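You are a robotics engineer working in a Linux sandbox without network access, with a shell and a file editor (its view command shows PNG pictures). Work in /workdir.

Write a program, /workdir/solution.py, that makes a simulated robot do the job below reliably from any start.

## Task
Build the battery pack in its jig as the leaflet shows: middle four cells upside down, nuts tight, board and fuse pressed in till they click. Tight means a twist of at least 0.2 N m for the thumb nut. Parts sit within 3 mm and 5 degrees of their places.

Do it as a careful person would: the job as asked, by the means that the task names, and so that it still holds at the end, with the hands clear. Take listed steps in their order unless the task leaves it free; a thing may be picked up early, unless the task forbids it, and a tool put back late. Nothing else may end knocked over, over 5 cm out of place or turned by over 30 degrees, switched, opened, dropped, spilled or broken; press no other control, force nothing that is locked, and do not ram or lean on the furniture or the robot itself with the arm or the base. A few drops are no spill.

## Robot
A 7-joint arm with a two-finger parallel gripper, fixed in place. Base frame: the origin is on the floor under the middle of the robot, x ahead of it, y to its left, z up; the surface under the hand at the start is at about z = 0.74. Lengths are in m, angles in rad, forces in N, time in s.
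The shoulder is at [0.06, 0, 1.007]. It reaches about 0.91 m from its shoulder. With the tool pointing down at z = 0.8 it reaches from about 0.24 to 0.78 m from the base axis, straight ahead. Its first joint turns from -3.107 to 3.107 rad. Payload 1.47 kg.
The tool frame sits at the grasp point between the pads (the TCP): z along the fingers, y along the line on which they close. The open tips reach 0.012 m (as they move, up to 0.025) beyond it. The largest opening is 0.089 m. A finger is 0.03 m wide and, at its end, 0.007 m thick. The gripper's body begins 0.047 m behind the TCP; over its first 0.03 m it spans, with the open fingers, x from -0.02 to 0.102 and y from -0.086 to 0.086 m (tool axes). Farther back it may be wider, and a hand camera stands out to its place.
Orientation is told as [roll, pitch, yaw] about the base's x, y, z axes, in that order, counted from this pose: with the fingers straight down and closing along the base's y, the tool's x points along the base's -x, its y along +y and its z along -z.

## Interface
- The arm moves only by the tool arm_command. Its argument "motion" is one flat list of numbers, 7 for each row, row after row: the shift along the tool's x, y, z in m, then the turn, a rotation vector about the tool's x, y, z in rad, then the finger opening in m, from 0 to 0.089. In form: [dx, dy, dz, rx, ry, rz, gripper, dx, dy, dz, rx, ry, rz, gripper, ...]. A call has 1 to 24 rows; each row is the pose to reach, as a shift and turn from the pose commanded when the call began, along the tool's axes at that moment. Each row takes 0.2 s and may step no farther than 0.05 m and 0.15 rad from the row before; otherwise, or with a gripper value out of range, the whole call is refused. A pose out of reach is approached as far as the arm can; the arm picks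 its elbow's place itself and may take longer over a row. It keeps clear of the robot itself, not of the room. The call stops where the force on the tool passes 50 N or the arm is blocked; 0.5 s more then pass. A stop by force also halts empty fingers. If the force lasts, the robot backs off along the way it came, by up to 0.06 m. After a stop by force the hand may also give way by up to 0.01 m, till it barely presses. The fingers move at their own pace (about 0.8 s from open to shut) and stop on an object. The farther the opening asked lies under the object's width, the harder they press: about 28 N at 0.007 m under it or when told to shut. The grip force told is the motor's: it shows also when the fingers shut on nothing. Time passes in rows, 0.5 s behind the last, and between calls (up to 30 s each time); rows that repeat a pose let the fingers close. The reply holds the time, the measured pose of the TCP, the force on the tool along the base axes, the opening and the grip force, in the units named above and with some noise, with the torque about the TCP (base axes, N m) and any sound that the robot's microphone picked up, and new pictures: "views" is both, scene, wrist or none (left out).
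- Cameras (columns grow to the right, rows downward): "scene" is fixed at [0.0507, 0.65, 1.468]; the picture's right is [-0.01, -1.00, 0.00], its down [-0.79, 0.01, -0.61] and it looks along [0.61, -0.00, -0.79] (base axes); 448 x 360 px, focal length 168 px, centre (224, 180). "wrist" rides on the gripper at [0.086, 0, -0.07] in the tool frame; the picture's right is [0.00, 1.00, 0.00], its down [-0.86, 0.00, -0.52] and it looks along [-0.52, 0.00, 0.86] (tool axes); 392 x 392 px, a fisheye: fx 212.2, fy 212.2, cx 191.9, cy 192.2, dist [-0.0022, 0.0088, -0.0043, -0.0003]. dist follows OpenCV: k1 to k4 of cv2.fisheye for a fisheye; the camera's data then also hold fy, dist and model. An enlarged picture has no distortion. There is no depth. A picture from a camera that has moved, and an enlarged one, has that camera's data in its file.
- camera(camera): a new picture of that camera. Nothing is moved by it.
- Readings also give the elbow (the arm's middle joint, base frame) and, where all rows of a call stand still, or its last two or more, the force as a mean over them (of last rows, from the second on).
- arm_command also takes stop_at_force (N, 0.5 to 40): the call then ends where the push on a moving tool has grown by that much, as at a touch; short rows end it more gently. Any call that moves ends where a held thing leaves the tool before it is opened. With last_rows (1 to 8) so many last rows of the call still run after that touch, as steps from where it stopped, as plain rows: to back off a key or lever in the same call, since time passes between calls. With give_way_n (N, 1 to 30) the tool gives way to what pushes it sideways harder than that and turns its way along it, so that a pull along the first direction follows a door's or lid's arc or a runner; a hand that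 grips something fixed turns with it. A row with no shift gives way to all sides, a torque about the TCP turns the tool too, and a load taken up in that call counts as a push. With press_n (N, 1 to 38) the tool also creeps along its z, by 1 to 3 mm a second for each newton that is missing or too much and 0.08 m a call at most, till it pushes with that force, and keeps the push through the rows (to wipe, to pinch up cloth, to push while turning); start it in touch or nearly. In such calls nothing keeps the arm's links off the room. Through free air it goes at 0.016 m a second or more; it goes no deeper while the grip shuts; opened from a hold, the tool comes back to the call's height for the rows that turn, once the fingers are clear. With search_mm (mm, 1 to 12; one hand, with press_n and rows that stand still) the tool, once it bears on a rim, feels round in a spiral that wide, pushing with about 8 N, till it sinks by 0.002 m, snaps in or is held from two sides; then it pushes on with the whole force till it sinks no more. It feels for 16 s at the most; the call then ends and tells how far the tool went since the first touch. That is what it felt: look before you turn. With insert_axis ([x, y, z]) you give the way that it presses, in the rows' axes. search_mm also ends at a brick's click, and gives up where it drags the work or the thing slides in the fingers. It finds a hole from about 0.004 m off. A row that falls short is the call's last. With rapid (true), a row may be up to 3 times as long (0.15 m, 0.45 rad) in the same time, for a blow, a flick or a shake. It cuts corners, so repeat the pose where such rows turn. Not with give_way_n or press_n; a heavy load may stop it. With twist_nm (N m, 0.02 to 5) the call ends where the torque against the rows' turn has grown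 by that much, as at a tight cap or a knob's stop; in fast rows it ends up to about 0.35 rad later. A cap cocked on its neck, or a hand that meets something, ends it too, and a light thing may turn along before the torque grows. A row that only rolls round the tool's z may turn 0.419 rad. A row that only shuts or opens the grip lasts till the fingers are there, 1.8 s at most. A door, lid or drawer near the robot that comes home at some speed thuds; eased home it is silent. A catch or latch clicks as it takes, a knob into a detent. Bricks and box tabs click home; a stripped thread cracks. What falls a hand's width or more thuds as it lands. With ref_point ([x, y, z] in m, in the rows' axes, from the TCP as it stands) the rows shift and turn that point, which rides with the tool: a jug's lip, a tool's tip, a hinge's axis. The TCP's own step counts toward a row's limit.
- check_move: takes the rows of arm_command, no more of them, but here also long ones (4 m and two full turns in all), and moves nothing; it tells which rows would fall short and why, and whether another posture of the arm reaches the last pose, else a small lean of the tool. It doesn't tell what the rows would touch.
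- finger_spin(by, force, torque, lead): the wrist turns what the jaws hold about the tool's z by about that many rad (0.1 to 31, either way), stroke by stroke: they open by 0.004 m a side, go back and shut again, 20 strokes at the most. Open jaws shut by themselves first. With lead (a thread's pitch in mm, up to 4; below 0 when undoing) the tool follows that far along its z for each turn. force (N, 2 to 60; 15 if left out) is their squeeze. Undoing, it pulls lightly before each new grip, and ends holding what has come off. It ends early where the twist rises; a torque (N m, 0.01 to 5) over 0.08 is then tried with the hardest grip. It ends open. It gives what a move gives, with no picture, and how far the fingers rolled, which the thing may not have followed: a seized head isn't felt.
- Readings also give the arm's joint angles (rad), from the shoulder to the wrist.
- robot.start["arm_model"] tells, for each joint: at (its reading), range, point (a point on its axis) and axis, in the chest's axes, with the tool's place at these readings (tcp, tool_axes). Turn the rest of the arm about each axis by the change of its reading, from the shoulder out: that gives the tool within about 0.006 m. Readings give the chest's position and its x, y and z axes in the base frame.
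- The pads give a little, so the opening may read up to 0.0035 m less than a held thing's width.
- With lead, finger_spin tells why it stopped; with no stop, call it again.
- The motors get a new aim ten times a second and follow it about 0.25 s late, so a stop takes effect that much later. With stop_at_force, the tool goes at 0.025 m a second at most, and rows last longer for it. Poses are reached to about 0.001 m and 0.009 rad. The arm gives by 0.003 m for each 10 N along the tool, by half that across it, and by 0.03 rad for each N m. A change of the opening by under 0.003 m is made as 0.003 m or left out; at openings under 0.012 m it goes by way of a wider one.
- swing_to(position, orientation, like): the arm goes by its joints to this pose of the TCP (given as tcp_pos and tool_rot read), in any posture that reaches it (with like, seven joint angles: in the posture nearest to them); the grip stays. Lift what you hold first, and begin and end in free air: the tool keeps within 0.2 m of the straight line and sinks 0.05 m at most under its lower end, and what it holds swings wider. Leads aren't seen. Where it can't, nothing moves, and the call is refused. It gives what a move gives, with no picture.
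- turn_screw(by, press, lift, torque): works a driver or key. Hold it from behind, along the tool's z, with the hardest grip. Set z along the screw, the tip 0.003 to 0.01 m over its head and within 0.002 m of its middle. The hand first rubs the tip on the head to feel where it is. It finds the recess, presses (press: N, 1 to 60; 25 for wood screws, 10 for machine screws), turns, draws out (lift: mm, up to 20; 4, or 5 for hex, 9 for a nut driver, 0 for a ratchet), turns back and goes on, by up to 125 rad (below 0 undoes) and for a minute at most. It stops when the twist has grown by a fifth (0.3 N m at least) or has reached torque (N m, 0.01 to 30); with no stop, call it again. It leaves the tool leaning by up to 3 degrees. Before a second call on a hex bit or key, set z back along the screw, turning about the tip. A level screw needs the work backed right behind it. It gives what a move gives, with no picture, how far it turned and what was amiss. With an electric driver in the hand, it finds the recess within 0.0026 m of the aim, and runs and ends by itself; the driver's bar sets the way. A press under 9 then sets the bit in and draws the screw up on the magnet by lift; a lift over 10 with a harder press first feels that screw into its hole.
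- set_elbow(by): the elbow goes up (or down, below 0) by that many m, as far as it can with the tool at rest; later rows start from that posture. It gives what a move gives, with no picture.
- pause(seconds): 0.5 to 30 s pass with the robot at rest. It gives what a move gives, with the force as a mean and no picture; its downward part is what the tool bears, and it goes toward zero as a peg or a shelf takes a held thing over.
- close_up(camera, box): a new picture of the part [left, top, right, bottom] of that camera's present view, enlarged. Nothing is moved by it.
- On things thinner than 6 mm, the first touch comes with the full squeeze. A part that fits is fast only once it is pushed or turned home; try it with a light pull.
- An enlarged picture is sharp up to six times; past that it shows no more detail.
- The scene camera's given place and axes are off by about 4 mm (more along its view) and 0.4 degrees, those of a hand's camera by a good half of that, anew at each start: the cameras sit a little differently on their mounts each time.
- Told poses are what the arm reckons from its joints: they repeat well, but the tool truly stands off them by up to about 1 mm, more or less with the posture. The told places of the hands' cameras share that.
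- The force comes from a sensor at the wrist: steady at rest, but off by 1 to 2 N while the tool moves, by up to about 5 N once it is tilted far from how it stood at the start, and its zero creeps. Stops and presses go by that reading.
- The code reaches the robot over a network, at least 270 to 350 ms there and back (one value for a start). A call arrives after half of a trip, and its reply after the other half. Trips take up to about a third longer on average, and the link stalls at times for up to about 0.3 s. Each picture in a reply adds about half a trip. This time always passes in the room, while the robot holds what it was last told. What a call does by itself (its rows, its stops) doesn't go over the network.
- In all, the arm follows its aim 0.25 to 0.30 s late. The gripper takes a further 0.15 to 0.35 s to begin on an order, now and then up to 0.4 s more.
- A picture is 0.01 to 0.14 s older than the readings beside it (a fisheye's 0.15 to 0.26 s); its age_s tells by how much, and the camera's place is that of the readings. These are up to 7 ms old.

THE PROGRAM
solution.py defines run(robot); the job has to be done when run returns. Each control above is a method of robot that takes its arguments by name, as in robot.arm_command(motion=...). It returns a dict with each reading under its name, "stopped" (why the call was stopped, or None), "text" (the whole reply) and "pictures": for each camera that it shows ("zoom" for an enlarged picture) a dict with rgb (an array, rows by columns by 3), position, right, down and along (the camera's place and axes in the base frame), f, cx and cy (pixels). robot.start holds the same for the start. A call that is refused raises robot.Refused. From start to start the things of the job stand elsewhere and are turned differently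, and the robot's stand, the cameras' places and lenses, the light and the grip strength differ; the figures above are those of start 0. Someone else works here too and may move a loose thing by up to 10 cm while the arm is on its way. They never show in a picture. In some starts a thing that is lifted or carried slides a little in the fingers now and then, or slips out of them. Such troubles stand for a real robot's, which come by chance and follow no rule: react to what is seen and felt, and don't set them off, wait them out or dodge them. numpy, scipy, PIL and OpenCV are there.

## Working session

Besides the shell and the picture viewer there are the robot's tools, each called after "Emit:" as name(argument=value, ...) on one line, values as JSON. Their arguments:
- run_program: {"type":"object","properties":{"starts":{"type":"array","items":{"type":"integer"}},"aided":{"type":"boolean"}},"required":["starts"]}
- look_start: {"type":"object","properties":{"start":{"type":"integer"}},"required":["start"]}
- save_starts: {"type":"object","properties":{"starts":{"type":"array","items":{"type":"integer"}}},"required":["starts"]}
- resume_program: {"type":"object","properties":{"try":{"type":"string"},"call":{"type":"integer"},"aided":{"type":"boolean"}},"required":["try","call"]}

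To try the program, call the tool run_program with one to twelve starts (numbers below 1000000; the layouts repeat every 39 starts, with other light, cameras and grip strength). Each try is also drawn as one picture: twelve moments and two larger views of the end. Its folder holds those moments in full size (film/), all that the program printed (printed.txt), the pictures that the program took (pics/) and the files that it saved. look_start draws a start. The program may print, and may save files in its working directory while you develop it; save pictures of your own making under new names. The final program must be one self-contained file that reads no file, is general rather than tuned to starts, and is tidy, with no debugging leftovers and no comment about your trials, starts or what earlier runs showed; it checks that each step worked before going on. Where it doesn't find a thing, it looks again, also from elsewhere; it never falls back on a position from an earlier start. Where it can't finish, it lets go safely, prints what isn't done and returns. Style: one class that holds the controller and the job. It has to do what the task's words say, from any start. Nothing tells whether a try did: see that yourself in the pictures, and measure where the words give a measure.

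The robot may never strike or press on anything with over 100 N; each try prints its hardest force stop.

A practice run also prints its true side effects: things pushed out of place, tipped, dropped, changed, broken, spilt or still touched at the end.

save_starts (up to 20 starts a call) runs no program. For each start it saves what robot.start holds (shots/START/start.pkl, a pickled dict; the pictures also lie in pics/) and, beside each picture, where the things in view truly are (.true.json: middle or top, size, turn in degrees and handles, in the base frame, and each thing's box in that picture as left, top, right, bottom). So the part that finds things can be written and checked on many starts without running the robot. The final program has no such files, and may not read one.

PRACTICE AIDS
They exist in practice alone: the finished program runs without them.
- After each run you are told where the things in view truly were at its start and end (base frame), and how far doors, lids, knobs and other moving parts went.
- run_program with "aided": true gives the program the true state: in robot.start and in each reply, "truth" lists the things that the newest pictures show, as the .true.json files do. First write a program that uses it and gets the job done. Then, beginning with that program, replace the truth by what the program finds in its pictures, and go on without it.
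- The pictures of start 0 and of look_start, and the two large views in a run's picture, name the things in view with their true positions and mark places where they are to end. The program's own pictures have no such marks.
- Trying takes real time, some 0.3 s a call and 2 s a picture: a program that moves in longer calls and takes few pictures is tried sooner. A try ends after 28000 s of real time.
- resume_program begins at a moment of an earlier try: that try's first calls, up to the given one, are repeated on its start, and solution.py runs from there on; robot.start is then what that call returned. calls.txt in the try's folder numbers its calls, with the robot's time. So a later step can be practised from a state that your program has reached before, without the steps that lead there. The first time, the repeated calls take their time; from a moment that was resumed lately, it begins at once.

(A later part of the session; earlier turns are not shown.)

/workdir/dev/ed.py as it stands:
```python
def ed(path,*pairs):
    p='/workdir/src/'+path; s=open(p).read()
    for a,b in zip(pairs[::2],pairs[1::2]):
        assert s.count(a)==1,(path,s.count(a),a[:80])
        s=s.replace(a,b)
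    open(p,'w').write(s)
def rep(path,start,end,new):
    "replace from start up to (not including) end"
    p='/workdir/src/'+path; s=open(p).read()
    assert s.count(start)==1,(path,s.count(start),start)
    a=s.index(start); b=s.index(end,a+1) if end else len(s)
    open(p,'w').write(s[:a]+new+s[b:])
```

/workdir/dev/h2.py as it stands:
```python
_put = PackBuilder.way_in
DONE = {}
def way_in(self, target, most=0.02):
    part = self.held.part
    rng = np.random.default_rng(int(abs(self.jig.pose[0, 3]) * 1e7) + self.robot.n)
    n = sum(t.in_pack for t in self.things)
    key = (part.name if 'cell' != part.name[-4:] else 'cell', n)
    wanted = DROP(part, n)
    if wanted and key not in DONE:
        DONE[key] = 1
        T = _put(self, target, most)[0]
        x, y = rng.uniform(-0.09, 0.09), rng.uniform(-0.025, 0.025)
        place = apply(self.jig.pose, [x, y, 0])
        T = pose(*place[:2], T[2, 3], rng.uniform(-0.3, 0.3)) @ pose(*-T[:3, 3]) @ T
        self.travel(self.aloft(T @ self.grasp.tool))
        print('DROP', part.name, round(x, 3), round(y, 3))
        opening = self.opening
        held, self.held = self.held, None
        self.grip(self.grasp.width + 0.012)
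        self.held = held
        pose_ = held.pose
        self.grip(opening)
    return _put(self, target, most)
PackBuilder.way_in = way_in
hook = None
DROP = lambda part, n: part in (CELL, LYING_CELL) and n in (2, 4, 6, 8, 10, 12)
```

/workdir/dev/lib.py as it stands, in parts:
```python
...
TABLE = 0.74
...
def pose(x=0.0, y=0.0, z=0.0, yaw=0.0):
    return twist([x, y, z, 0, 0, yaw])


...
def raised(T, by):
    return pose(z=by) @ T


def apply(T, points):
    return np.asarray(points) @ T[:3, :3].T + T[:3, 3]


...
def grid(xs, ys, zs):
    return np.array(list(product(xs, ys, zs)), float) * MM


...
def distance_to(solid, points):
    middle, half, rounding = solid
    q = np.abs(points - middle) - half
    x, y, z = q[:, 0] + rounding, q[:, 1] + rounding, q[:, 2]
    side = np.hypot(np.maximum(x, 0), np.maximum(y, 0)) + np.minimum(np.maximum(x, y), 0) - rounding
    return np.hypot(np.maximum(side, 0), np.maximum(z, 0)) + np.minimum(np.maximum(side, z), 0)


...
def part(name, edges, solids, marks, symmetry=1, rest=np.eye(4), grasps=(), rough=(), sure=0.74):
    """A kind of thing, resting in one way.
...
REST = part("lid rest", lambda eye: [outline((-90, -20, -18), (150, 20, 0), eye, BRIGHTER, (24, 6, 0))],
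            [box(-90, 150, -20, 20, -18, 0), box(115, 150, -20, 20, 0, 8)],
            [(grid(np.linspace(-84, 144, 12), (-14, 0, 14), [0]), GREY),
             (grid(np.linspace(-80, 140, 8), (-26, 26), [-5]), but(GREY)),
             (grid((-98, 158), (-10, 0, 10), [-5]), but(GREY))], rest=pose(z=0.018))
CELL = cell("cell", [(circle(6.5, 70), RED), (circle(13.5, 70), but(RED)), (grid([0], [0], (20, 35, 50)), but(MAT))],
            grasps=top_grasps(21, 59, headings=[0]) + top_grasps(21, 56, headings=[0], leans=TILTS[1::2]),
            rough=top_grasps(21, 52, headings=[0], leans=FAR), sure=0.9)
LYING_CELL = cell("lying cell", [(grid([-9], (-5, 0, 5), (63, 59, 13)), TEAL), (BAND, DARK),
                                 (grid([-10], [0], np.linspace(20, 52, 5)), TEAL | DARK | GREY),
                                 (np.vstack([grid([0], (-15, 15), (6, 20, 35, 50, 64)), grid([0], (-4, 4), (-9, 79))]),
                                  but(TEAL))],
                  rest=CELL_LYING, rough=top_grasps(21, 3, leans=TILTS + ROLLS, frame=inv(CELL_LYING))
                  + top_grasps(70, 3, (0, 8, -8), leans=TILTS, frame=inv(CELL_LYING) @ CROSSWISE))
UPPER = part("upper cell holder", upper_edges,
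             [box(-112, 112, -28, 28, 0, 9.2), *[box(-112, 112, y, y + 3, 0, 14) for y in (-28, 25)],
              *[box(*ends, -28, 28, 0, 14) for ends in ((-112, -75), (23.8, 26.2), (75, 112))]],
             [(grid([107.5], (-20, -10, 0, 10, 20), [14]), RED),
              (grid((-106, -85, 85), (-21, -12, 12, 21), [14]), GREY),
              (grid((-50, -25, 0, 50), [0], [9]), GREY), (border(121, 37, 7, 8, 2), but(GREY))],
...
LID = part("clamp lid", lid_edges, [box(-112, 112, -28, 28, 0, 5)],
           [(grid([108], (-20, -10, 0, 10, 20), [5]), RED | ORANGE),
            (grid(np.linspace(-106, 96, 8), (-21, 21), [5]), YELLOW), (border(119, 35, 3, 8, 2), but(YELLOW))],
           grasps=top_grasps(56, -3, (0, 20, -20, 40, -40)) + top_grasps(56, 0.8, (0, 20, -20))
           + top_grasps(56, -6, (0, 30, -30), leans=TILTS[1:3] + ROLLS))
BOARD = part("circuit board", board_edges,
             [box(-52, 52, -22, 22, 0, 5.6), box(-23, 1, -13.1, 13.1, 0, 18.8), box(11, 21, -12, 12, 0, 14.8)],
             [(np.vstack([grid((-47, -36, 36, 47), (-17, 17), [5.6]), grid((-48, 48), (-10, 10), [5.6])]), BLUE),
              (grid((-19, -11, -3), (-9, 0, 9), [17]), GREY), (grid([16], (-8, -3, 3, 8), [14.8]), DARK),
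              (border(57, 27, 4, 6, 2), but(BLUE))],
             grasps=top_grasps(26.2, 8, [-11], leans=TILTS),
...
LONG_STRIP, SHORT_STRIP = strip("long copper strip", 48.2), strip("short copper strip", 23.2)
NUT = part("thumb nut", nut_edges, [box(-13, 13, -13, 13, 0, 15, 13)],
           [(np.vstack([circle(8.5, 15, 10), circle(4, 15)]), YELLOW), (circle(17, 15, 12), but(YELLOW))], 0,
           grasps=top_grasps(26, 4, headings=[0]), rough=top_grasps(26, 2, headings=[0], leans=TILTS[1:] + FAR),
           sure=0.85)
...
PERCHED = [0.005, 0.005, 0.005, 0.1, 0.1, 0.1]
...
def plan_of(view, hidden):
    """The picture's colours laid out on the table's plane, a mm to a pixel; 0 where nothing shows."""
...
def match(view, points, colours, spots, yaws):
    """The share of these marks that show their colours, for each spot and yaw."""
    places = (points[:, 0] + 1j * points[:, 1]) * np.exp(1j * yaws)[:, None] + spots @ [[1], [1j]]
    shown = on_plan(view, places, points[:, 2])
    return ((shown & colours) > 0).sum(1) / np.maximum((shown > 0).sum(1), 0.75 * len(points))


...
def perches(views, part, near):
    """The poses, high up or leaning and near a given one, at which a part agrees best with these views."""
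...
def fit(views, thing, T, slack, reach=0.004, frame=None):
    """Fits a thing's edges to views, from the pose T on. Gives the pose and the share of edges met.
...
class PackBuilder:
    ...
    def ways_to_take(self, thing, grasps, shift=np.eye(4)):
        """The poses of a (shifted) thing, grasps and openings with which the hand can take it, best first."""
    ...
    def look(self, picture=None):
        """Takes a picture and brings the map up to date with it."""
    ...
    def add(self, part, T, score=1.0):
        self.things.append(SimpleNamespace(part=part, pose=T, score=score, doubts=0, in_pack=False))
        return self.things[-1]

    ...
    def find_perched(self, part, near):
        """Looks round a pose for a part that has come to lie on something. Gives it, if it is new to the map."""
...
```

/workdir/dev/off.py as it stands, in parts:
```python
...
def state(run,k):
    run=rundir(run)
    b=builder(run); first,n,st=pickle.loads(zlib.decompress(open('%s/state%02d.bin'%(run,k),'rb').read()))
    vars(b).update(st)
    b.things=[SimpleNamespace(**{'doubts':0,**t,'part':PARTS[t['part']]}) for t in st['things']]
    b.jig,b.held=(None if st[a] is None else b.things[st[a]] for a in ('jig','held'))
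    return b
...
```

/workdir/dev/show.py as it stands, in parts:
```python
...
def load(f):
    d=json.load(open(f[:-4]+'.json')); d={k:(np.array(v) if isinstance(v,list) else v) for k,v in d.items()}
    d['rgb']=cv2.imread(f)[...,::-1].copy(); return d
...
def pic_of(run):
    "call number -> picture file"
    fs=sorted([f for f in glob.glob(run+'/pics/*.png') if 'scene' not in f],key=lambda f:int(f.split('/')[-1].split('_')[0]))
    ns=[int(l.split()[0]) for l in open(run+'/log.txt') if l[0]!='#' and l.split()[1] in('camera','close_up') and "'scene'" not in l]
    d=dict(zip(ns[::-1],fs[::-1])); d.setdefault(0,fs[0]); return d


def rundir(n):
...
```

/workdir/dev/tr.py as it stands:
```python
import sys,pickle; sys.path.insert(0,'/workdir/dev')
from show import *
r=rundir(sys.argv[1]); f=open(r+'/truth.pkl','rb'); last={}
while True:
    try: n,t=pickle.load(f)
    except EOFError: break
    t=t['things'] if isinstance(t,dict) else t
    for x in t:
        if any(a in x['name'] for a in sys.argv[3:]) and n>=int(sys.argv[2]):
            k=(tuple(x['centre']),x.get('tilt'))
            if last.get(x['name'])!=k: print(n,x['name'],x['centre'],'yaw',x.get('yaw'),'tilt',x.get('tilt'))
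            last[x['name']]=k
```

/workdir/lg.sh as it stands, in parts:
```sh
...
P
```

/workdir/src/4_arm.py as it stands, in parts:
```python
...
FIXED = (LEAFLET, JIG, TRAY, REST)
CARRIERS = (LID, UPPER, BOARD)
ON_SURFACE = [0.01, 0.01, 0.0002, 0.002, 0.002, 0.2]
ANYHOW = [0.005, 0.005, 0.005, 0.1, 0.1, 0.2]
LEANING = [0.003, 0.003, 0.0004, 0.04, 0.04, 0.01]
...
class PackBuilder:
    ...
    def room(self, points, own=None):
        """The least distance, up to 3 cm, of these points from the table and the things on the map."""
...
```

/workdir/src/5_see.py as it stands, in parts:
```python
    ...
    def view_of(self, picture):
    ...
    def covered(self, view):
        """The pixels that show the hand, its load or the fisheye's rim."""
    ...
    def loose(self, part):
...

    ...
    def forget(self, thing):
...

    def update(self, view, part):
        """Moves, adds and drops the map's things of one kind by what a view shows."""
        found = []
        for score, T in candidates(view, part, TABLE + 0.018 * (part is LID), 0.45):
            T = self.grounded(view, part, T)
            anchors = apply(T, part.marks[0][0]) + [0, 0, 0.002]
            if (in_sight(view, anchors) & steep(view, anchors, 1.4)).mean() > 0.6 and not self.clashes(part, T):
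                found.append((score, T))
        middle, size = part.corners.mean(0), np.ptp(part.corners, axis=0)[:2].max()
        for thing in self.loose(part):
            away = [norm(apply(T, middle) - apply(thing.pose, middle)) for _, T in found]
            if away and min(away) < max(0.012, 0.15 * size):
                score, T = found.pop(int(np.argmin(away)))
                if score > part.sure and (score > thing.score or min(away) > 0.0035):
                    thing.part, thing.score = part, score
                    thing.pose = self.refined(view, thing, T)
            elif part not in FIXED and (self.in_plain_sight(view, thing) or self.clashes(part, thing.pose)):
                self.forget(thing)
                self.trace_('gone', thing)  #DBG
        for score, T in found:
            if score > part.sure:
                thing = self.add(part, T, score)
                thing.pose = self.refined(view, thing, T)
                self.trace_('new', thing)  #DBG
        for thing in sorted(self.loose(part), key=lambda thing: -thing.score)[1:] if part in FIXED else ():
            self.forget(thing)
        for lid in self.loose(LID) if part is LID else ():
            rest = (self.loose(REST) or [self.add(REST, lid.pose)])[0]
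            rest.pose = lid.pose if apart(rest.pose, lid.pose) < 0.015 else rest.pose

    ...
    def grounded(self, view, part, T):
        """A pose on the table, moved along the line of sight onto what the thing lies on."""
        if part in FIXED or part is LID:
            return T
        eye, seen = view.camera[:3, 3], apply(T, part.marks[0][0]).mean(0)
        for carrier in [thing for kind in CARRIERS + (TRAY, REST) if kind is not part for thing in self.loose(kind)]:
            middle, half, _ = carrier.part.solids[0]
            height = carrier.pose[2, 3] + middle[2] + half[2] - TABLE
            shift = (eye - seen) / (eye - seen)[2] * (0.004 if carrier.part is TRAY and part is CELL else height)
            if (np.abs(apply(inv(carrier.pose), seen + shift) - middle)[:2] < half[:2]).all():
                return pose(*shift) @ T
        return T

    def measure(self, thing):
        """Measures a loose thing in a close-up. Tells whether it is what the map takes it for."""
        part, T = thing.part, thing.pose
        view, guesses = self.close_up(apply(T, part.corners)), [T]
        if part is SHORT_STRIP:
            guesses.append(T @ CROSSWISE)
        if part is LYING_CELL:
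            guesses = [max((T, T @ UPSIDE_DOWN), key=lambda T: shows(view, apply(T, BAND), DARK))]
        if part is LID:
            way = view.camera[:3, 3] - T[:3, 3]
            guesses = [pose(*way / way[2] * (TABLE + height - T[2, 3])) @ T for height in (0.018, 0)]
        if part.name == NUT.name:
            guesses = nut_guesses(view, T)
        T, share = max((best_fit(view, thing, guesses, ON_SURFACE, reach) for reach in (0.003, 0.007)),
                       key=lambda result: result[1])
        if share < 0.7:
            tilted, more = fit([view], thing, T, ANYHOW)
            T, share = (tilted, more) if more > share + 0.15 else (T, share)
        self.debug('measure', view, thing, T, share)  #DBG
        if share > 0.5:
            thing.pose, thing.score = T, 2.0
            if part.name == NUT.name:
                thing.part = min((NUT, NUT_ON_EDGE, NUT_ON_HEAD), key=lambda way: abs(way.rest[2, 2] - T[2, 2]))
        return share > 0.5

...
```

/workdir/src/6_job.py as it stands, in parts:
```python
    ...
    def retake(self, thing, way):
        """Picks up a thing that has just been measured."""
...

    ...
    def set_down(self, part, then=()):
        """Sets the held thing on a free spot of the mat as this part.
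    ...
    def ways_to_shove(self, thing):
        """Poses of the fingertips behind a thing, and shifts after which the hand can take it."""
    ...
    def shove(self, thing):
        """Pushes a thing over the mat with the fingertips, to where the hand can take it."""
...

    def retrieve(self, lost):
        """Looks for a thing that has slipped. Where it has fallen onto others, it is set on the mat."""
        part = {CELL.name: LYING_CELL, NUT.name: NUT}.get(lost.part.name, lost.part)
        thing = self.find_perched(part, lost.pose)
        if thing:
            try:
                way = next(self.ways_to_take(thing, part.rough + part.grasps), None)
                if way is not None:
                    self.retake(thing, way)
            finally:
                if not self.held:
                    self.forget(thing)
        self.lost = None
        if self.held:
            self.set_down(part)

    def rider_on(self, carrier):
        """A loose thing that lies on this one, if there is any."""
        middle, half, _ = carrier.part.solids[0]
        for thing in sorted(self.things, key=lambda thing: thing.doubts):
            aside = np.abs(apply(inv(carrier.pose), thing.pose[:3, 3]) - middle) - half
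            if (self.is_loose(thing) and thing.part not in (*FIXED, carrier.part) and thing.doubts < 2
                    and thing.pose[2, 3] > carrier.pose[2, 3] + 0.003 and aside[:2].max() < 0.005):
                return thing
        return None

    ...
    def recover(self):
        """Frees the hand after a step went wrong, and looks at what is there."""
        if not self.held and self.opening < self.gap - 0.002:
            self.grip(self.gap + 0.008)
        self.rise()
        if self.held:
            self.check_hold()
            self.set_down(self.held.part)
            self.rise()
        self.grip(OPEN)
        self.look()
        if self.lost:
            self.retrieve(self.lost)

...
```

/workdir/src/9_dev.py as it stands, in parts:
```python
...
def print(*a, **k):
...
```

```bash
cd /workdir && ./lg.sh 39.125 413 447; grep "^#" runs/039_start132/log.txt | tail -22; ./lg.sh 39.132 438 450; python3 dev/tr.py 39.125 403 "long copper" | head -8
```

```text
413 camera
414 swing  op None [0.3774, 0.4342, 0.9173] [7, 37, 141] F [0.2, 0.5, 0.2] gap 0.0883  
415 arm_c rows=5  op 0.015 [0.3772, 0.4339, 0.8888] [7, 37, 141] F [-0.1, 0.7, 0.3] gap 0.0147  
416 arm_c stop_at=6 rows=11  op 0.015 [0.3771, 0.4338, 0.8578] [7, 37, 141] F [0.0, 0.5, 0.5] gap 0.0147  
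417 arm_c rows=1  op 0.0 [0.3772, 0.4338, 0.8579] [7, 37, 141] F [0.1, 0.5, 0.5] gap 0.0019  
418 arm_c rows=4  op 0.0 [0.377, 0.434, 0.883] [7, 37, 141] F [0.2, 0.4, -0.6] gap 0.0019  
419 arm_c rows=1  op 0.0 [0.3776, 0.4343, 0.911] [7, 37, 141] F [0.4, 0.6, 0.1] gap 0.0019  
420 swing  op None [0.2955, 0.3023, 0.9082] [0, 38, 150] F [0.2, 0.5, -0.1] gap 0.0019  
421 arm_c rows=3  op 0.0 [0.2953, 0.302, 0.833] [0, 38, 150] F [0.2, 0.6, -0.3] gap 0.0019  
422 camera
423 close_up
424 arm_c rows=2  op 0.0 [0.2951, 0.3024, 0.8033] [0, 38, 150] F [0.1, 0.2, -0.5] gap 0.0019  
425 arm_c stop_at=3 rows=17  op 0.0 [0.2958, 0.3032, 0.7731] [0, 38, 150] F [-0.1, 0.4, 0.7] gap 0.0019 STOP 17: changed by as much  
426 arm_c rows=1  op 0.012 [0.2958, 0.3032, 0.7731] [0, 38, 150] F [0.1, 0.4, 0.4] gap 0.0122  
427 arm_c rows=2  op 0.012 [0.2956, 0.3023, 0.7926] [0, 38, 150] F [0.1, 0.4, 0.1] gap 0.0122  
428 arm_c rows=4  op 0.05 [0.2955, 0.3025, 0.904] [0, 38, 150] F [0.0, 0.7, 0.3] gap 0.0499  
429 swing  op None [0.2999, 0.3001, 0.8982] [0, 0, 150] F [0.3, 0.2, 0.1] gap 0.0499  
430 arm_c rows=3  op 0.05 [0.3, 0.3004, 0.8317] [0, 0, 150] F [0.2, 0.7, 0.3] gap 0.0499  
431 camera
432 close_up
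433 arm_c rows=5  op 0.015 [0.3, 0.3011, 0.8015] [0, 0, 150] F [0.2, 0.5, 0.2] gap 0.0147  
434 arm_c stop_at=6 rows=11  op 0.015 [0.2998, 0.3007, 0.7714] [0, 0, 150] F [0.3, 0.1, 0.2] gap 0.0147  
435 arm_c rows=1  op 0.0 [0.2996, 0.3004, 0.7713] [0, 0, 150] F [0.2, 0.1, 0.3] gap 0.0  
436 arm_c rows=1  op 0.015 [0.2996, 0.3005, 0.7713] [0, 0, 150] F [0.3, 0.1, 0.3] gap 0.0147  
437 arm_c rows=2  op 0.015 [0.2996, 0.3007, 0.8314] [0, 0, 150] F [0.0, 0.0, -0.3] gap 0.0147  
438 arm_c rows=3  op 0.015 [0.3, 0.3004, 0.9005] [0, 0, 150] F [0.2, 0.3, 0.2] gap 0.0147  
439 arm_c rows=1  op 0.089 [0.2992, 0.3007, 0.9004] [0, 0, 150] F [0.3, 0.3, 0.0] gap 0.089  
440 camera
# gone long copper strip 2.00 [0.3   0.301 0.74 ] -30
# new long copper strip 1.00 [0.231 0.287 0.74 ] 150
441 arm_c rows=4  op 0.089 [0.2303, 0.2864, 0.8315] [0, 0, 150] F [0.3, 0.3, 0.3] gap 0.089  
442 camera
443 close_up
444 arm_c rows=5  op 0.015 [0.2302, 0.2866, 0.8013] [0, 0, 150] F [0.2, 0.3, 0.2] gap 0.0144  
445 arm_c stop_at=6 rows=11  op 0.015 [0.2304, 0.287, 0.7713] [0, 0, 150] F [0.2, 0.3, 0.1] gap 0.0144  
446 arm_c rows=1  op 0.0 [0.2304, 0.2872, 0.7716] [0, 0, 150] F [0.3, 0.2, 0.5] gap 0.0019  
447 arm_c rows=4  op 0.0 [0.2302, 0.2867, 0.7968] [0, 0, 150] F [0.1, 0.1, -0.7] gap 0.0019  
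# new cell 1.00 [0.21  0.602 0.744] -0
# new cell 1.00 [0.222 0.562 0.744] -0
# new cell 1.00 [0.234 0.522 0.744] -0
# new cell 1.00 [0.251 0.614 0.744] -0
# new cell 1.00 [0.255 0.321 0.74 ] -0
# new cell 1.00 [0.263 0.575 0.744] -0
# new long copper strip 1.00 [0.38  0.299 0.74 ] 166
# new thumb nut 1.00 [0.284 0.375 0.74 ] -0
# new tumbled fuse 1.00 [0.097 0.637 0.749] 1
# new tumbled fuse 1.00 [0.283 0.77  0.749] -30
# new cell 1.00 [0.159 0.63  0.744] -0
# new cell 1.00 [0.17  0.591 0.744] -0
# new cell 1.00 [0.199 0.643 0.744] -0
# new cell 1.00 [0.317 0.701 0.74 ] -0
# new thumb nut 1.00 [0.175 0.441 0.74 ] -0
# gone tumbled fuse 1.00 [0.097 0.637 0.749] 1
# gone tumbled fuse 1.00 [0.283 0.77  0.749] -30
# new clamp lid 0.79 [0.612 0.155 0.758] 133
# new short copper strip 0.75 [0.539 0.24  0.763] 42
# gone short copper strip 0.75 [0.539 0.24  0.763] 42
# new short copper strip 1.00 [0.525 0.227 0.763] 47
# gone short copper strip 1.00 [0.525 0.227 0.763] 47
438 arm_c rows=2  op 0.05 [0.4491, 0.3986, 0.9164] [0, 0, -45] F [-0.3, 0.1, -0.2] gap 0.0505  
439 close_up
440 swing  op None [0.5328, 0.2208, 0.9004] [0, 15, -45] F [0.8, -0.5, -0.2] gap 0.0505  
441 arm_c rows=1  op 0.05 [0.5341, 0.221, 0.8723] [0, 15, -45] F [0.6, 0.3, -0.2] gap 0.0505  
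442 camera
# gone short copper strip 0.75 [0.539 0.24  0.763] 42
443 close_up
444 arm_c rows=1  op 0.05 [0.5322, 0.2205, 0.9002] [0, 15, -45] F [-0.2, 0.1, -0.4] gap 0.0505  
445 arm_c rows=1  op 0.089 [0.5327, 0.2206, 0.9009] [0, 15, -45] F [-0.1, -0.1, -0.4] gap 0.0887  
446 camera
# new short copper strip 1.00 [0.525 0.227 0.763] 47
447 arm_c rows=1  op 0.089 [0.5321, 0.2208, 0.8712] [0, 15, -45] F [0.3, 0.2, 0.0] gap 0.0887  
448 camera
# gone short copper strip 1.00 [0.525 0.227 0.763] 47
449 close_up
450 arm_c rows=1  op 0.089 [0.5322, 0.2206, 0.8902] [0, 15, -45] F [-0.2, 0.3, 0.0] gap 0.0887  
407 long copper strip [0.38, 0.429, 0.835] yaw 137.0 tilt 6
422 long copper strip [0.3, 0.3, 0.81] yaw 150.0 tilt 0
431 long copper strip [0.3, 0.301, 0.75] yaw 150.0 tilt 0
440 long copper strip [0.231, 0.287, 0.75] yaw 150.0 tilt 0
451 long copper strip [0.377, 0.401, 0.845] yaw -45.0 tilt 0
460 long copper strip [0.378, 0.401, 0.834] yaw -45.0 tilt 0
698 long copper strip [0.379, 0.402, 0.834] yaw -45.0 tilt 0
```

```bash
cd /workdir && for d in runs/03[2-9]_*; do python3 - $d <<'EOF'
import sys,re
d=sys.argv[1]; n=0; out=[]; seen=set()
for l in open(d+'/log.txt'):
    if l[0]!='#': n=l.split()[0]; continue
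    m=re.match(r'# (new|gone) (clamp lid|upper cell holder|circuit board|long copper strip|short copper strip) (\S+) (.*)',l)
    if m and (float(m[3])<0.9): out.append(f'{n}:{m[1]} {m[2][:5]} {m[3]}{"*" if m[2] in seen else ""}')
    if m: seen.add(m[2])
if out: print(d[5:],'; '.join(out)[:260])
EOF
done
```

```text
032_start43 14:new circu 0.75; 14:new long  0.88*
032_start44 4:new circu 0.75
032_start46 4:new long  0.88
032_start50 20:new long  0.89*
032_start53 347:new upper 0.83
032_start55 16:new long  0.89*
032_start56 0:new long  0.75
032_start58 4:new circu 0.82; 20:new circu 0.78*
032_start78 0:new clamp 0.80; 2:new circu 0.89
032_start91 0:new long  0.75
034_start79 0:new upper 0.89; 0:new long  0.88
034_start81 4:new circu 0.86
034_start84 0:new long  0.88; 16:new circu 0.75*
034_start85 4:new long  0.88
034_start86 20:new long  0.82*
034_start87 6:new circu 0.75
034_start88 20:new circu 0.75*
034_start94 4:new circu 0.76
038_start120 0:new circu 0.78
038_start125 2:new long  0.79; 20:new long  0.81*
038_start126 2:new circu 0.75
038_start127 2:new circu 0.81
038_start128 0:new clamp 0.86; 0:new long  0.88; 2:new circu 0.75; 18:new circu 0.89*
038_start130 0:new long  0.83; 18:new clamp 0.76*; 18:new circu 0.75
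038_start131 0:new circu 0.75
038_start132 2:new circu 0.75
039_start120 0:new circu 0.78; 18:new long  0.88*
039_start125 2:new long  0.86
039_start128 0:new clamp 0.86; 0:new long  0.88; 2:new circu 0.89; 376:new upper 0.77*
039_start132 2:new circu 0.75; 406:new clamp 0.79*; 406:new short 0.75*; 442:gone short 0.75*Traceback (most recent call last):
  File "<stdin>", line 3, in <module>
FileNotFoundError: [Errno 2] No such file or directory: 'runs/035_start117/log.txt'
Traceback (most recent call last):
  File "<stdin>", line 3, in <module>
FileNotFoundError: [Errno 2] No such file or directory: 'runs/035_start118/log.txt'
Traceback (most recent call last):
  File "<stdin>", line 3, in <module>
FileNotFoundError: [Errno 2] No such file or directory: 'runs/035_start119/log.txt'
```

```bash
cd /workdir/dev && cat > e.py <<'EOF'
from ed import *
ed('4_arm.py','''CARRIERS = (LID, UPPER, BOARD)
''','''CARRIERS = (LID, UPPER, BOARD)
SINGLE = (*CARRIERS, LONG_STRIP, SHORT_STRIP)
''')
ed('5_see.py','''        for thing in sorted(self.loose(part), key=lambda thing: -thing.score)[1:] if part in FIXED else ():
            self.forget(thing)
''','''        for thing in sorted(self.loose(part), key=lambda thing: (thing.doubts, -thing.score))[1:]:
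            if part in FIXED or (part in SINGLE and thing.score < 0.9):
                self.forget(thing)
''','''        """A pose on the table, moved along the line of sight onto what the thing lies on."""
        if part in FIXED or part is LID:
            return T
        eye, seen = view.camera[:3, 3], apply(T, part.marks[0][0]).mean(0)
''','''        """A pose at a thing's usual height, moved along the line of sight onto what it lies on."""
        eye, seen = view.camera[:3, 3], apply(T, part.marks[0][0]).mean(0)
        if part is LID and any(distance_to(REST.solids[0], apply(inv(rest.pose), [T[:3, 3]])) > 0.015
                               for rest in self.loose(REST)):
            return pose(*(eye - seen) / (eye - seen)[2] * (TABLE - T[2, 3])) @ T
        if part in FIXED or part is LID:
            return T
''','''            way = view.camera[:3, 3] - T[:3, 3]
            guesses = [pose(*way / way[2] * (TABLE + height - T[2, 3])) @ T for height in (0.018, 0)]
''','''            ways = view.camera[:3, 3] - apply(T, grid((0, -112, 112), [0], [0]))
            guesses = [pose(*way / way[2] * (TABLE + height - T[2, 3])) @ T for way in ways for height in (0.018, 0)]
''')
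ed('6_job.py','''                if way is not None:
                    self.retake(thing, way)
            finally:
''','''                if way is not None:
                    self.retake(thing, way)
                elif any(self.ways_to_shove(thing)):
                    self.shove(thing)
            finally:
''')
EOF
python3 e.py; cd ..; ./build.sh lib; cd dev; cat > t3.py <<'EOF'
from off import *
b=state('39.128',13); r=rundir('39.128'); P=pic_of(r)
b.things=[t for t in b.things if t.part is not UPPER]; b.gap=0.089
def view(n):
    v=b.view_of(load(P[n])); v.plan=plan_of(v,b.covered(v)); return v
ns=[n for n in sorted(P) if 362<n<=367]; print(ns)
views=[view(n) for n in ns]
th=SimpleNamespace(part=UPPER)
T,s=max((fit(views,th,T,PERCHED,0.005) for T in perches(views,UPPER,b.jig.pose)),key=lambda r:r[1]); print(s,inv(b.jig.pose)@T)
th=b.add(UPPER,T)
print(b.room(apply(raised(T,0.0011),UPPER.skin),th))
t0=time.time(); w=next(b.ways_to_shove(th),None); print(time.time()-t0)
if w: print(inv(b.jig.pose)@w[0], b.jig.pose[:3,:3].T@w[1][:3,3])
EOF
python3 t3.py; cd ..; ./ov.py 39.128 3 1 p363 p365 p367
```

```text
2192 solution.py
[363, 365, 367]
0.828125 [[ 1.     0.001 -0.002 -0.034]
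 [-0.003  0.762 -0.647 -0.048]
 [ 0.001  0.647  0.762  0.01 ]
 [ 0.     0.     0.     1.   ]]
-0.007005142286420833
0.3946092128753662
```

View /workdir/pics/a.png

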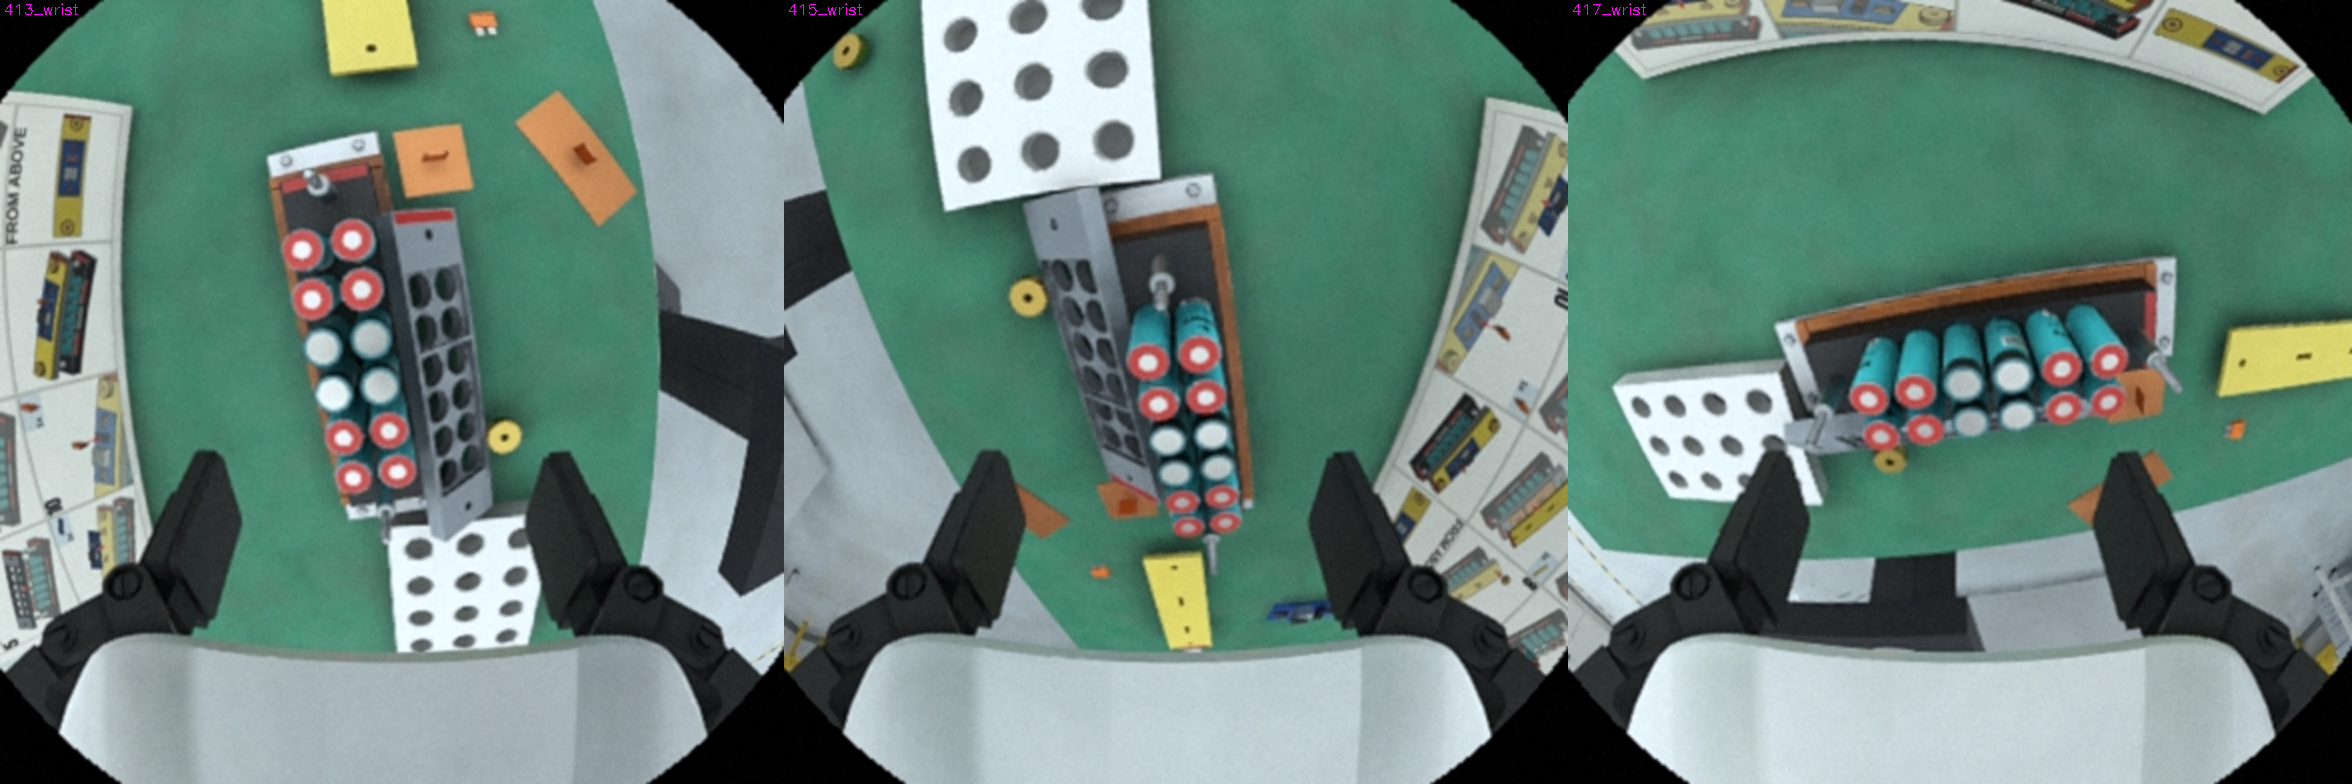

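```bash
cd /workdir/dev && cat > e.py <<'EOF'
from ed import *
rep('6_job.py','    def retrieve(self, lost):','    def rider_on(','''    def retrieve(self):
        """Looks for the thing that has slipped. Where it has fallen onto others, it is set on the mat."""
        part = {CELL.name: LYING_CELL, NUT.name: NUT}.get(self.lost.part.name, self.lost.part)
        thing = self.find_perched(part, self.lost.pose)
        way = thing and next(self.ways_to_take(thing, part.rough + part.grasps), None)
        try:
            if way:
                self.retake(thing, way)
                self.set_down(part)
        finally:
            if thing is not self.held:
                self.forget(thing)
        self.lost = None
        self.look()

''')
ed('6_job.py','self.retrieve(self.lost)','self.retrieve()')
EOF
echo skip
```

```text
skip
```

```bash
cd /workdir/dev && cat > e.py <<'EOF'
from ed import *
rep('6_job.py','    def retrieve(self, lost):','    def rider_on(','''    def retrieve(self):
        """Looks for the thing that has slipped. Where it has fallen onto others, it is set on the mat."""
        part = {CELL.name: LYING_CELL, NUT.name: NUT}.get(self.lost.part.name, self.lost.part)
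        thing = self.find_perched(part, self.lost.pose)
        way = thing and next(self.ways_to_take(thing, part.rough + part.grasps), None)
        if way:
            self.retake(thing, way)
            self.set_down(part)
        self.lost = None

''')
ed('6_job.py','self.retrieve(self.lost)','self.retrieve()')
EOF
python3 e.py; cd ..; ./mk.py --hook dev/h2.py --last 13
```

```text
ok 2191
```

Emit:
run_program(starts=[120,125,130,132], aided=true)

```text
start 120: the program ran to its end; ended at 273 s after 154 calls; force stops 0; side effects: none; picture: runs/040_start120/film.png
truly, at the start (base frame, m): round cell middle [0.16, 0.615, 0.779], turned -133.0 degrees; round cell middle [0.179, 0.577, 0.779], turned -86.0 degrees; round cell middle [0.199, 0.54, 0.779], turned -39.0 degrees; round cell middle [0.218, 0.502, 0.779], turned -132.0 degrees; round cell middle [0.198, 0.634, 0.779], turned -85.0 degrees; round cell middle [0.217, 0.596, 0.779], turned -38.0 degrees; round cell middle [0.236, 0.559, 0.779], turned -131.0 degrees; round cell middle [0.255, 0.522, 0.779], turned -84.0 degrees; round cell middle [0.235, 0.653, 0.779], turned -37.0 degrees; round cell middle [0.254, 0.616, 0.779], turned -130.0 degrees; round cell middle [0.273, 0.578, 0.779], turned -83.0 degrees; round cell middle [0.362, 0.525, 0.775], turned 51.0 degrees; upper cell holder middle [0.577, 0.045, 0.747], turned -58.0 degrees; long copper strip middle [0.317, 0.363, 0.75], turned -52.0 degrees; short copper strip middle [0.638, 0.287, 0.75], turned -106.0 degrees; clamp lid middle [0.618, 0.171, 0.76], turned -53.0 degrees
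truly, at the end (base frame, m): round cell middle [0.16, 0.615, 0.779], turned -133.0 degrees; round cell middle [0.179, 0.577, 0.779], turned -86.0 degrees; round cell middle [0.199, 0.54, 0.779], turned -39.0 degrees; round cell middle [0.449, 0.418, 0.789], turned -131.0 degrees; round cell middle [0.198, 0.634, 0.779], turned -85.0 degrees; round cell middle [0.217, 0.596, 0.779], turned -38.0 degrees; round cell middle [0.502, 0.226, 0.751], turned 139.0 degrees; round cell middle [0.448, 0.235, 0.751], turned 74.0 degrees; round cell middle [0.235, 0.653, 0.779], turned -37.0 degrees; round cell middle [0.254, 0.616, 0.779], turned -130.0 degrees; round cell middle [0.414, 0.418, 0.789], turned -23.0 degrees; round cell middle [0.432, 0.435, 0.789], turned 7.0 degrees; upper cell holder middle [0.577, 0.045, 0.747], turned -58.0 degrees; long copper strip middle [0.317, 0.363, 0.75], turned -52.0 degrees; short copper strip middle [0.638, 0.287, 0.75], turned -106.0 degrees; clamp lid middle [0.619, 0.17, 0.76], turned -53.0 degrees
[51] DROP cell 0.042 -0.0
[53] cell 2: the cell slipped out of the fingers
[107] DROP cell 0.066 0.023
[109] cell 4: the cell slipped out of the fingers
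[121] cell 4: there is no room to take the lying cell
[127] cell 4: there is no room to take the lying cell
[133] cell 4: there is no room to take the lying cell
[139] cell 4: there is no room to take the lying cell
[145] cell 4: there is no room to take the lying cell
[151] cell 4: there is no room to take the lying cell
[154] == end call 154 t 272.0 cpu 50

start 125: the program ran to its end; ended at 330 s after 180 calls; force stops 0; side effects: none; picture: runs/040_start125/film.png
truly, at the start (base frame, m): round cell middle [0.147, 0.641, 0.779], turned -137.0 degrees; round cell middle [0.163, 0.602, 0.779], turned -90.0 degrees; round cell middle [0.18, 0.563, 0.779], turned -43.0 degrees; round cell middle [0.196, 0.524, 0.779], turned -136.0 degrees; round cell middle [0.186, 0.657, 0.779], turned -89.0 degrees; round cell middle [0.202, 0.618, 0.779], turned -42.0 degrees; round cell middle [0.218, 0.579, 0.779], turned -135.0 degrees; round cell middle [0.235, 0.54, 0.779], turned -88.0 degrees; round cell middle [0.225, 0.673, 0.779], turned -41.0 degrees; round cell middle [0.241, 0.634, 0.779], turned -134.0 degrees; round cell middle [0.257, 0.595, 0.779], turned -87.0 degrees; round cell middle [0.273, 0.557, 0.779], turned -40.0 degrees; upper cell holder middle [0.428, 0.116, 0.747], turned -45.0 degrees; long copper strip middle [0.055, 0.664, 0.75], turned -124.0 degrees; short copper strip middle [0.423, 0.463, 0.75], turned -122.0 degrees; clamp lid middle [0.573, 0.12, 0.76], turned -49.0 degrees
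truly, at the end (base frame, m): round cell middle [0.147, 0.641, 0.779], turned -137.0 degrees; round cell middle [0.163, 0.602, 0.779], turned -90.0 degrees; round cell middle [0.18, 0.563, 0.779], turned -43.0 degrees; round cell middle [0.379, 0.417, 0.789], turned 95.0 degrees; round cell middle [0.186, 0.657, 0.779], turned -89.0 degrees; round cell middle [0.202, 0.618, 0.779], turned -42.0 degrees; round cell middle [0.218, 0.579, 0.779], turned -135.0 degrees; round cell middle [0.343, 0.417, 0.789], turned -19.0 degrees; round cell middle [0.225, 0.673, 0.779], turned -41.0 degrees; round cell middle [0.241, 0.634, 0.779], turned -134.0 degrees; round cell middle [0.475, 0.538, 0.75], turned 180.0 degrees; round cell middle [0.361, 0.435, 0.789], turned -88.0 degrees; upper cell holder middle [0.428, 0.116, 0.747], turned -45.0 degrees; long copper strip middle [0.055, 0.664, 0.75], turned -124.0 degrees; short copper strip middle [0.423, 0.463, 0.75], turned -122.0 degrees; clamp lid middle [0.573, 0.12, 0.76], turned -49.0 degrees
[52] DROP cell 0.082 0.003
[54] cell 2: the cell slipped out of the fingers
[128] DROP cell -0.068 0.015
[130] cell 4: the cell slipped out of the fingers
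[147] cell 4: there is no room to take the lying cell
[153] cell 4: there is no room to take the lying cell
[159] cell 4: there is no room to take the lying cell
[165] cell 4: there is no room to take the lying cell
[171] cell 4: there is no room to take the lying cell
[177] cell 4: there is no room to take the lying cell
[180] == end call 180 t 329.5 cpu 62

start 130: the program ran to its end; ended at 1414 s after 772 calls; force stops 0; side effects: none; picture: runs/040_start130/film.png
truly, at the start (base frame, m): round cell middle [0.154, 0.683, 0.779], turned -123.0 degrees; round cell middle [0.179, 0.649, 0.779], turned -76.0 degrees; round cell middle [0.205, 0.615, 0.779], turned -29.0 degrees; round cell middle [0.23, 0.582, 0.779], turned -122.0 degrees; round cell middle [0.188, 0.708, 0.779], turned -75.0 degrees; round cell middle [0.213, 0.674, 0.779], turned -28.0 degrees; round cell middle [0.238, 0.641, 0.779], turned -121.0 degrees; round cell middle [0.263, 0.607, 0.779], turned -74.0 degrees; round cell middle [0.222, 0.733, 0.779], turned -27.0 degrees; round cell middle [0.247, 0.699, 0.779], turned -120.0 degrees; round cell middle [0.272, 0.666, 0.779], turned -73.0 degrees; round cell middle [0.297, 0.632, 0.779], turned -26.0 degrees; upper cell holder middle [0.744, -0.006, 0.747], turned -132.0 degrees; long copper strip middle [0.333, 0.366, 0.75], turned 72.0 degrees; short copper strip middle [0.493, 0.467, 0.75], turned 90.0 degrees; clamp lid middle [0.642, 0.244, 0.76], turned -40.0 degrees
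truly, at the end (base frame, m): round cell middle [0.484, 0.382, 0.789], turned -7.0 degrees; round cell middle [0.431, 0.399, 0.789], turned -79.0 degrees; round cell middle [0.431, 0.435, 0.789], turned -18.0 degrees; round cell middle [0.378, 0.453, 0.789], turned 171.0 degrees; round cell middle [0.36, 0.405, 0.768], turned 62.0 degrees; round cell middle [0.449, 0.417, 0.789], turned -41.0 degrees; round cell middle [0.395, 0.435, 0.789], turned 11.0 degrees; round cell middle [0.395, 0.471, 0.789], turned -124.0 degrees; round cell middle [0.466, 0.4, 0.789], turned -133.0 degrees; round cell middle [0.413, 0.418, 0.789], turned -109.0 degrees; round cell middle [0.413, 0.453, 0.789], turned -80.0 degrees; round cell middle [0.449, 0.382, 0.789], turned -124.0 degrees; upper cell holder middle [0.744, -0.006, 0.747], turned -132.0 degrees; long copper strip middle [0.331, 0.364, 0.75], turned 72.0 degrees; short copper strip middle [0.4, 0.259, 0.75], turned 90.0 degrees; clamp lid middle [0.642, 0.244, 0.76], turned -40.0 degrees
[74] DROP cell -0.083 0.012
[76] cell 2: the cell slipped out of the fingers
[87] cell 2: the lying cell isn't where it was
[92] cell 2: the lying cell isn't where it was
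[134] cell 4: the lying cell isn't where it was
[146] DROP cell -0.081 0.001
[148] cell 4: the cell slipped out of the fingers
[159] cell 4: the lying cell isn't where it was
[268] cell 4: the cell doesn't go in
[387] DROP lying cell -0.024 -0.021
[389] cell 6: the lying cell slipped out of the fingers
[502] DROP lying cell -0.014 0.014
[504] cell 8: the lying cell slipped out of the fingers
[569] cell 10: the lying cell doesn't look like one from near by
[574] cell 10: the lying cell isn't where it was
[587] DROP cell -0.047 -0.01
[589] cell 10: the cell slipped out of the fingers
[683] cell 12: no cell is to be seen
[700] cell 12: the lying cell doesn't look like one from near by
[706] cell 12: the lying cell doesn't look like one from near by
[724] cell 12: the lying cell doesn't look like one from near by
[742] cell 12: the lying cell doesn't look like one from near by
[748] cell 12: the lying cell doesn't look like one from near by
[766] cell 12: the lying cell doesn't look like one from near by
[769] == end call 769 t 1412.9 cpu 144

start 132: the program ran to its end; ended at 1341 s after 729 calls; force stops 0; side effects: cp cell6 on the floor; picture: runs/040_start132/film.png
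truly, at the start (base frame, m): round cell middle [0.157, 0.631, 0.779], turned -143.0 degrees; round cell middle [0.17, 0.591, 0.779], turned -96.0 degrees; round cell middle [0.182, 0.551, 0.779], turned -49.0 degrees; round cell middle [0.255, 0.321, 0.775], turned -80.0 degrees; round cell middle [0.198, 0.643, 0.779], turned -95.0 degrees; round cell middle [0.21, 0.603, 0.779], turned -48.0 degrees; round cell middle [0.222, 0.563, 0.779], turned -141.0 degrees; round cell middle [0.234, 0.523, 0.779], turned -94.0 degrees; round cell middle [0.317, 0.702, 0.775], turned 113.0 degrees; round cell middle [0.25, 0.615, 0.779], turned -140.0 degrees; round cell middle [0.262, 0.575, 0.779], turned -93.0 degrees; round cell middle [0.327, 0.49, 0.775], turned -56.0 degrees; upper cell holder middle [0.588, 0.045, 0.747], turned -54.0 degrees; long copper strip middle [0.38, 0.3, 0.75], turned 166.0 degrees; short copper strip middle [0.529, 0.223, 0.75], turned -132.0 degrees; clamp lid middle [0.665, 0.103, 0.76], turned -44.0 degrees
truly, at the end (base frame, m): round cell middle [0.484, 0.346, 0.789], turned 115.0 degrees; round cell middle [0.467, 0.364, 0.789], turned -11.0 degrees; round cell middle [0.485, 0.381, 0.789], turned -56.0 degrees; round cell middle [0.414, 0.417, 0.789], turned 66.0 degrees; round cell middle [0.503, 0.364, 0.789], turned 26.0 degrees; round cell middle [0.416, 0.45, 0.809], turned 24.0 degrees; round cell middle [0.431, 0.399, 0.789], turned -67.0 degrees; round cell middle [0.449, 0.417, 0.789], turned 158.0 degrees; round cell middle [0.449, 0.382, 0.789], turned 5.0 degrees; round cell middle [0.467, 0.399, 0.789], turned 4.0 degrees; round cell middle [0.432, 0.434, 0.789], turned -101.0 degrees; upper cell holder middle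 [0.588, 0.045, 0.747], turned -54.0 degrees; long copper strip middle [0.38, 0.3, 0.75], turned 166.0 degrees; short copper strip middle [0.529, 0.223, 0.75], turned -132.0 degrees; clamp lid middle [0.664, 0.103, 0.76], turned -45.0 degrees; thumb nut middle [0.174, 0.44, 0.747], turned -58.0 degrees
[51] DROP cell 0.038 -0.002
[53] cell 2: the cell slipped out of the fingers
[127] DROP cell -0.045 0.023
[129] cell 4: the cell slipped out of the fingers
[241] DROP lying cell -0.084 0.012
[243] cell 6: the lying cell slipped out of the fingers
[354] DROP lying cell -0.023 -0.018
[356] cell 8: the lying cell slipped out of the fingers
[429] DROP cell -0.084 0.008
[431] cell 10: the cell slipped out of the fingers
[496] cell 11: no cell is to be seen
[534] cell 11: no cell is to be seen
[572] cell 11: no cell is to be seen
[610] cell 11: no cell is to be seen
[648] cell 11: no cell is to be seen
[686] cell 11: no cell is to be seen
[724] cell 11: no cell is to be seen
[726] == end call 726 t 1340.3 cpu 200
```

```bash
cd /workdir && for s in 120 125 130 132; do echo "== $s"; grep -E "DROP|perched|measure|^\S.*: " runs/040_start$s/dbg.txt | awk '/perched/{k=$2; if(k==p && c++>0) next; if(k!=p)c=1; p=k} {print}' | cut -c1-170 | uniq | head -42; done; awk '/^[0-9]/{n=$1} /^#/{if(n>50) print n,$0}' runs/040_start120/log.txt;  awk '/^[0-9]/{n=$1} /^#/{if(n>50) print n,$0}' runs/040_start125/log.txt
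```

```text
== 120
DROP cell 0.042 -0.0
cell 2: the cell slipped out of the fingers
   perched 61 lying cell 0.29 [0.443 0.422 0.768] 28.0 False True True
DROP cell 0.066 0.023
cell 4: the cell slipped out of the fingers
   perched 117 lying cell 0.94 [0.502 0.226 0.75 ] 3.0 True False False
cell 4: there is no room to take the lying cell
== 125
DROP cell 0.082 0.003
cell 2: the cell slipped out of the fingers
   perched 62 lying cell 0.93 [0.503 0.427 0.75 ] 7.0 True False False
DROP cell -0.068 0.015
cell 4: the cell slipped out of the fingers
   perched 138 lying cell 0.95 [0.475 0.538 0.749] 9.0 True False False
cell 4: there is no room to take the lying cell
== 130
DROP cell -0.083 0.012
cell 2: the cell slipped out of the fingers
   perched 84 lying cell 0.86 [0.316 0.645 0.773] 13.0 True True False
cell 2: the lying cell isn't where it was
cell 4: the lying cell isn't where it was
DROP cell -0.081 0.001
cell 4: the cell slipped out of the fingers
   perched 156 lying cell 0.79 [0.316 0.645 0.773] 24.0 True True False
cell 4: the lying cell isn't where it was
cell 4: the cell doesn't go in
  [285] measure lying cell share 0.52 change [ 2.1 -0.3 -0. ] [-0.   0.   2.1] at [0.3282 0.4225 0.7505] | vs round cell [ 0.2 -0.5 -7.5] tilt 76
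DROP lying cell -0.024 -0.021
cell 6: the lying cell slipped out of the fingers
   perched 397 lying cell 0.7 [0.386 0.356 0.751] 3.0 True False False
DROP lying cell -0.014 0.014
cell 8: the lying cell slipped out of the fingers
   perched 512 lying cell 0.81 [0.415 0.457 0.835] 1.0 False True False
  [569] measure lying cell share 0.21 change [1.7 0.  0. ] [-0.  -0.   0.2] at [0.3274 0.6302 0.7505] | vs round cell [ 11.4 -13.8 -21.5] tilt 90
cell 10: the lying cell doesn't look like one from near by
cell 10: the lying cell isn't where it was
DROP cell -0.047 -0.01
cell 10: the cell slipped out of the fingers
   perched 597 lying cell 0.81 [0.316 0.645 0.774] 12.0 False True False
cell 12: no cell is to be seen
  [700] measure lying cell share 0.14 change [ 3.9  2.5 -0. ] [ 0.  -0.  -3.1] at [0.3504 0.4133 0.7505] | vs round cell [ -9.6   8.3 -17.5] tilt 121
cell 12: the lying cell doesn't look like one from near by
  [706] measure lying cell share 0.14 change [ 2.4  1.9 -0. ] [ 0.  -0.  -0.7] at [0.3503 0.4124 0.7505] | vs round cell [ -9.7   7.4 -17.5] tilt 121
cell 12: the lying cell doesn't look like one from near by
  [724] measure lying cell share 0.20 change [ 0.1  3.2 -0. ] [ 0.  -0.  -0.1] at [0.3484 0.4137 0.7505] | vs round cell [-11.6   8.7 -17.5] tilt 121
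cell 12: the lying cell doesn't look like one from near by
  [742] measure lying cell share 0.21 change [1.3 3.  0. ] [-0.   0.   1.6] at [0.3625 0.4025 0.7505] | vs round cell [  2.5  -2.5 -17.5] tilt 121
cell 12: the lying cell doesn't look like one from near by
  [748] measure lying cell share 0.21 change [1.7 1.3 0. ] [-0.   0.  -1.8] at [0.3621 0.4028 0.7505] | vs round cell [  2.1  -2.2 -17.5] tilt 121
cell 12: the lying cell doesn't look like one from near by
  [766] measure lying cell share 0.20 change [3.  0.1 0. ] [-0.   0.   0.7] at [0.364  0.4001 0.7505] | vs round cell [  4.   -4.9 -17.5] tilt 121
cell 12: the lying cell doesn't look like one from near by
== 132
DROP cell 0.038 -0.002
cell 2: the cell slipped out of the fingers
   perched 61 lying cell 0.96 [0.448 0.248 0.75 ] 0.0 True False False
DROP cell -0.045 0.023
cell 4: the cell slipped out of the fingers
   perched 137 lying cell 0.79 [0.498 0.461 0.75 ] 7.0 True False False
DROP lying cell -0.084 0.012
cell 6: the lying cell slipped out of the fingers
   perched 251 lying cell 0.35 [0.418 0.434 0.759] 3.0 False True True
DROP lying cell -0.023 -0.018
cell 8: the lying cell slipped out of the fingers
   perched 364 lying cell 0.3 [0.457 0.381 0.791] 21.0 False True False
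DROP cell -0.084 0.008
cell 10: the cell slipped out of the fingers
   perched 439 lying cell 0.89 [0.354 0.389 0.75 ] 0.0 True False False
cell 11: no cell is to be seen
59 # new clamp lid 0.79 [0.595 0.201 0.758] 127
111 # new clamp lid 1.00 [0.619 0.169 0.758] -53
111 # new lying cell 0.93 [0.525 0.255 0.75 ] -130
111 # new lying cell 0.76 [0.483 0.23  0.75 ] 170
115 # new clamp lid 0.78 [0.597 0.2   0.758] 127
120 # new clamp lid 0.79 [0.595 0.202 0.758] 127
132 # new clamp lid 0.79 [0.595 0.201 0.758] 127
138 # new clamp lid 0.79 [0.596 0.201 0.758] 127
142 # new clamp lid 0.75 [0.595 0.201 0.758] 127
56 # new lying cell 0.75 [0.471 0.411 0.75 ] 26
134 # new lying cell 0.88 [0.473 0.502 0.75 ] 90
```

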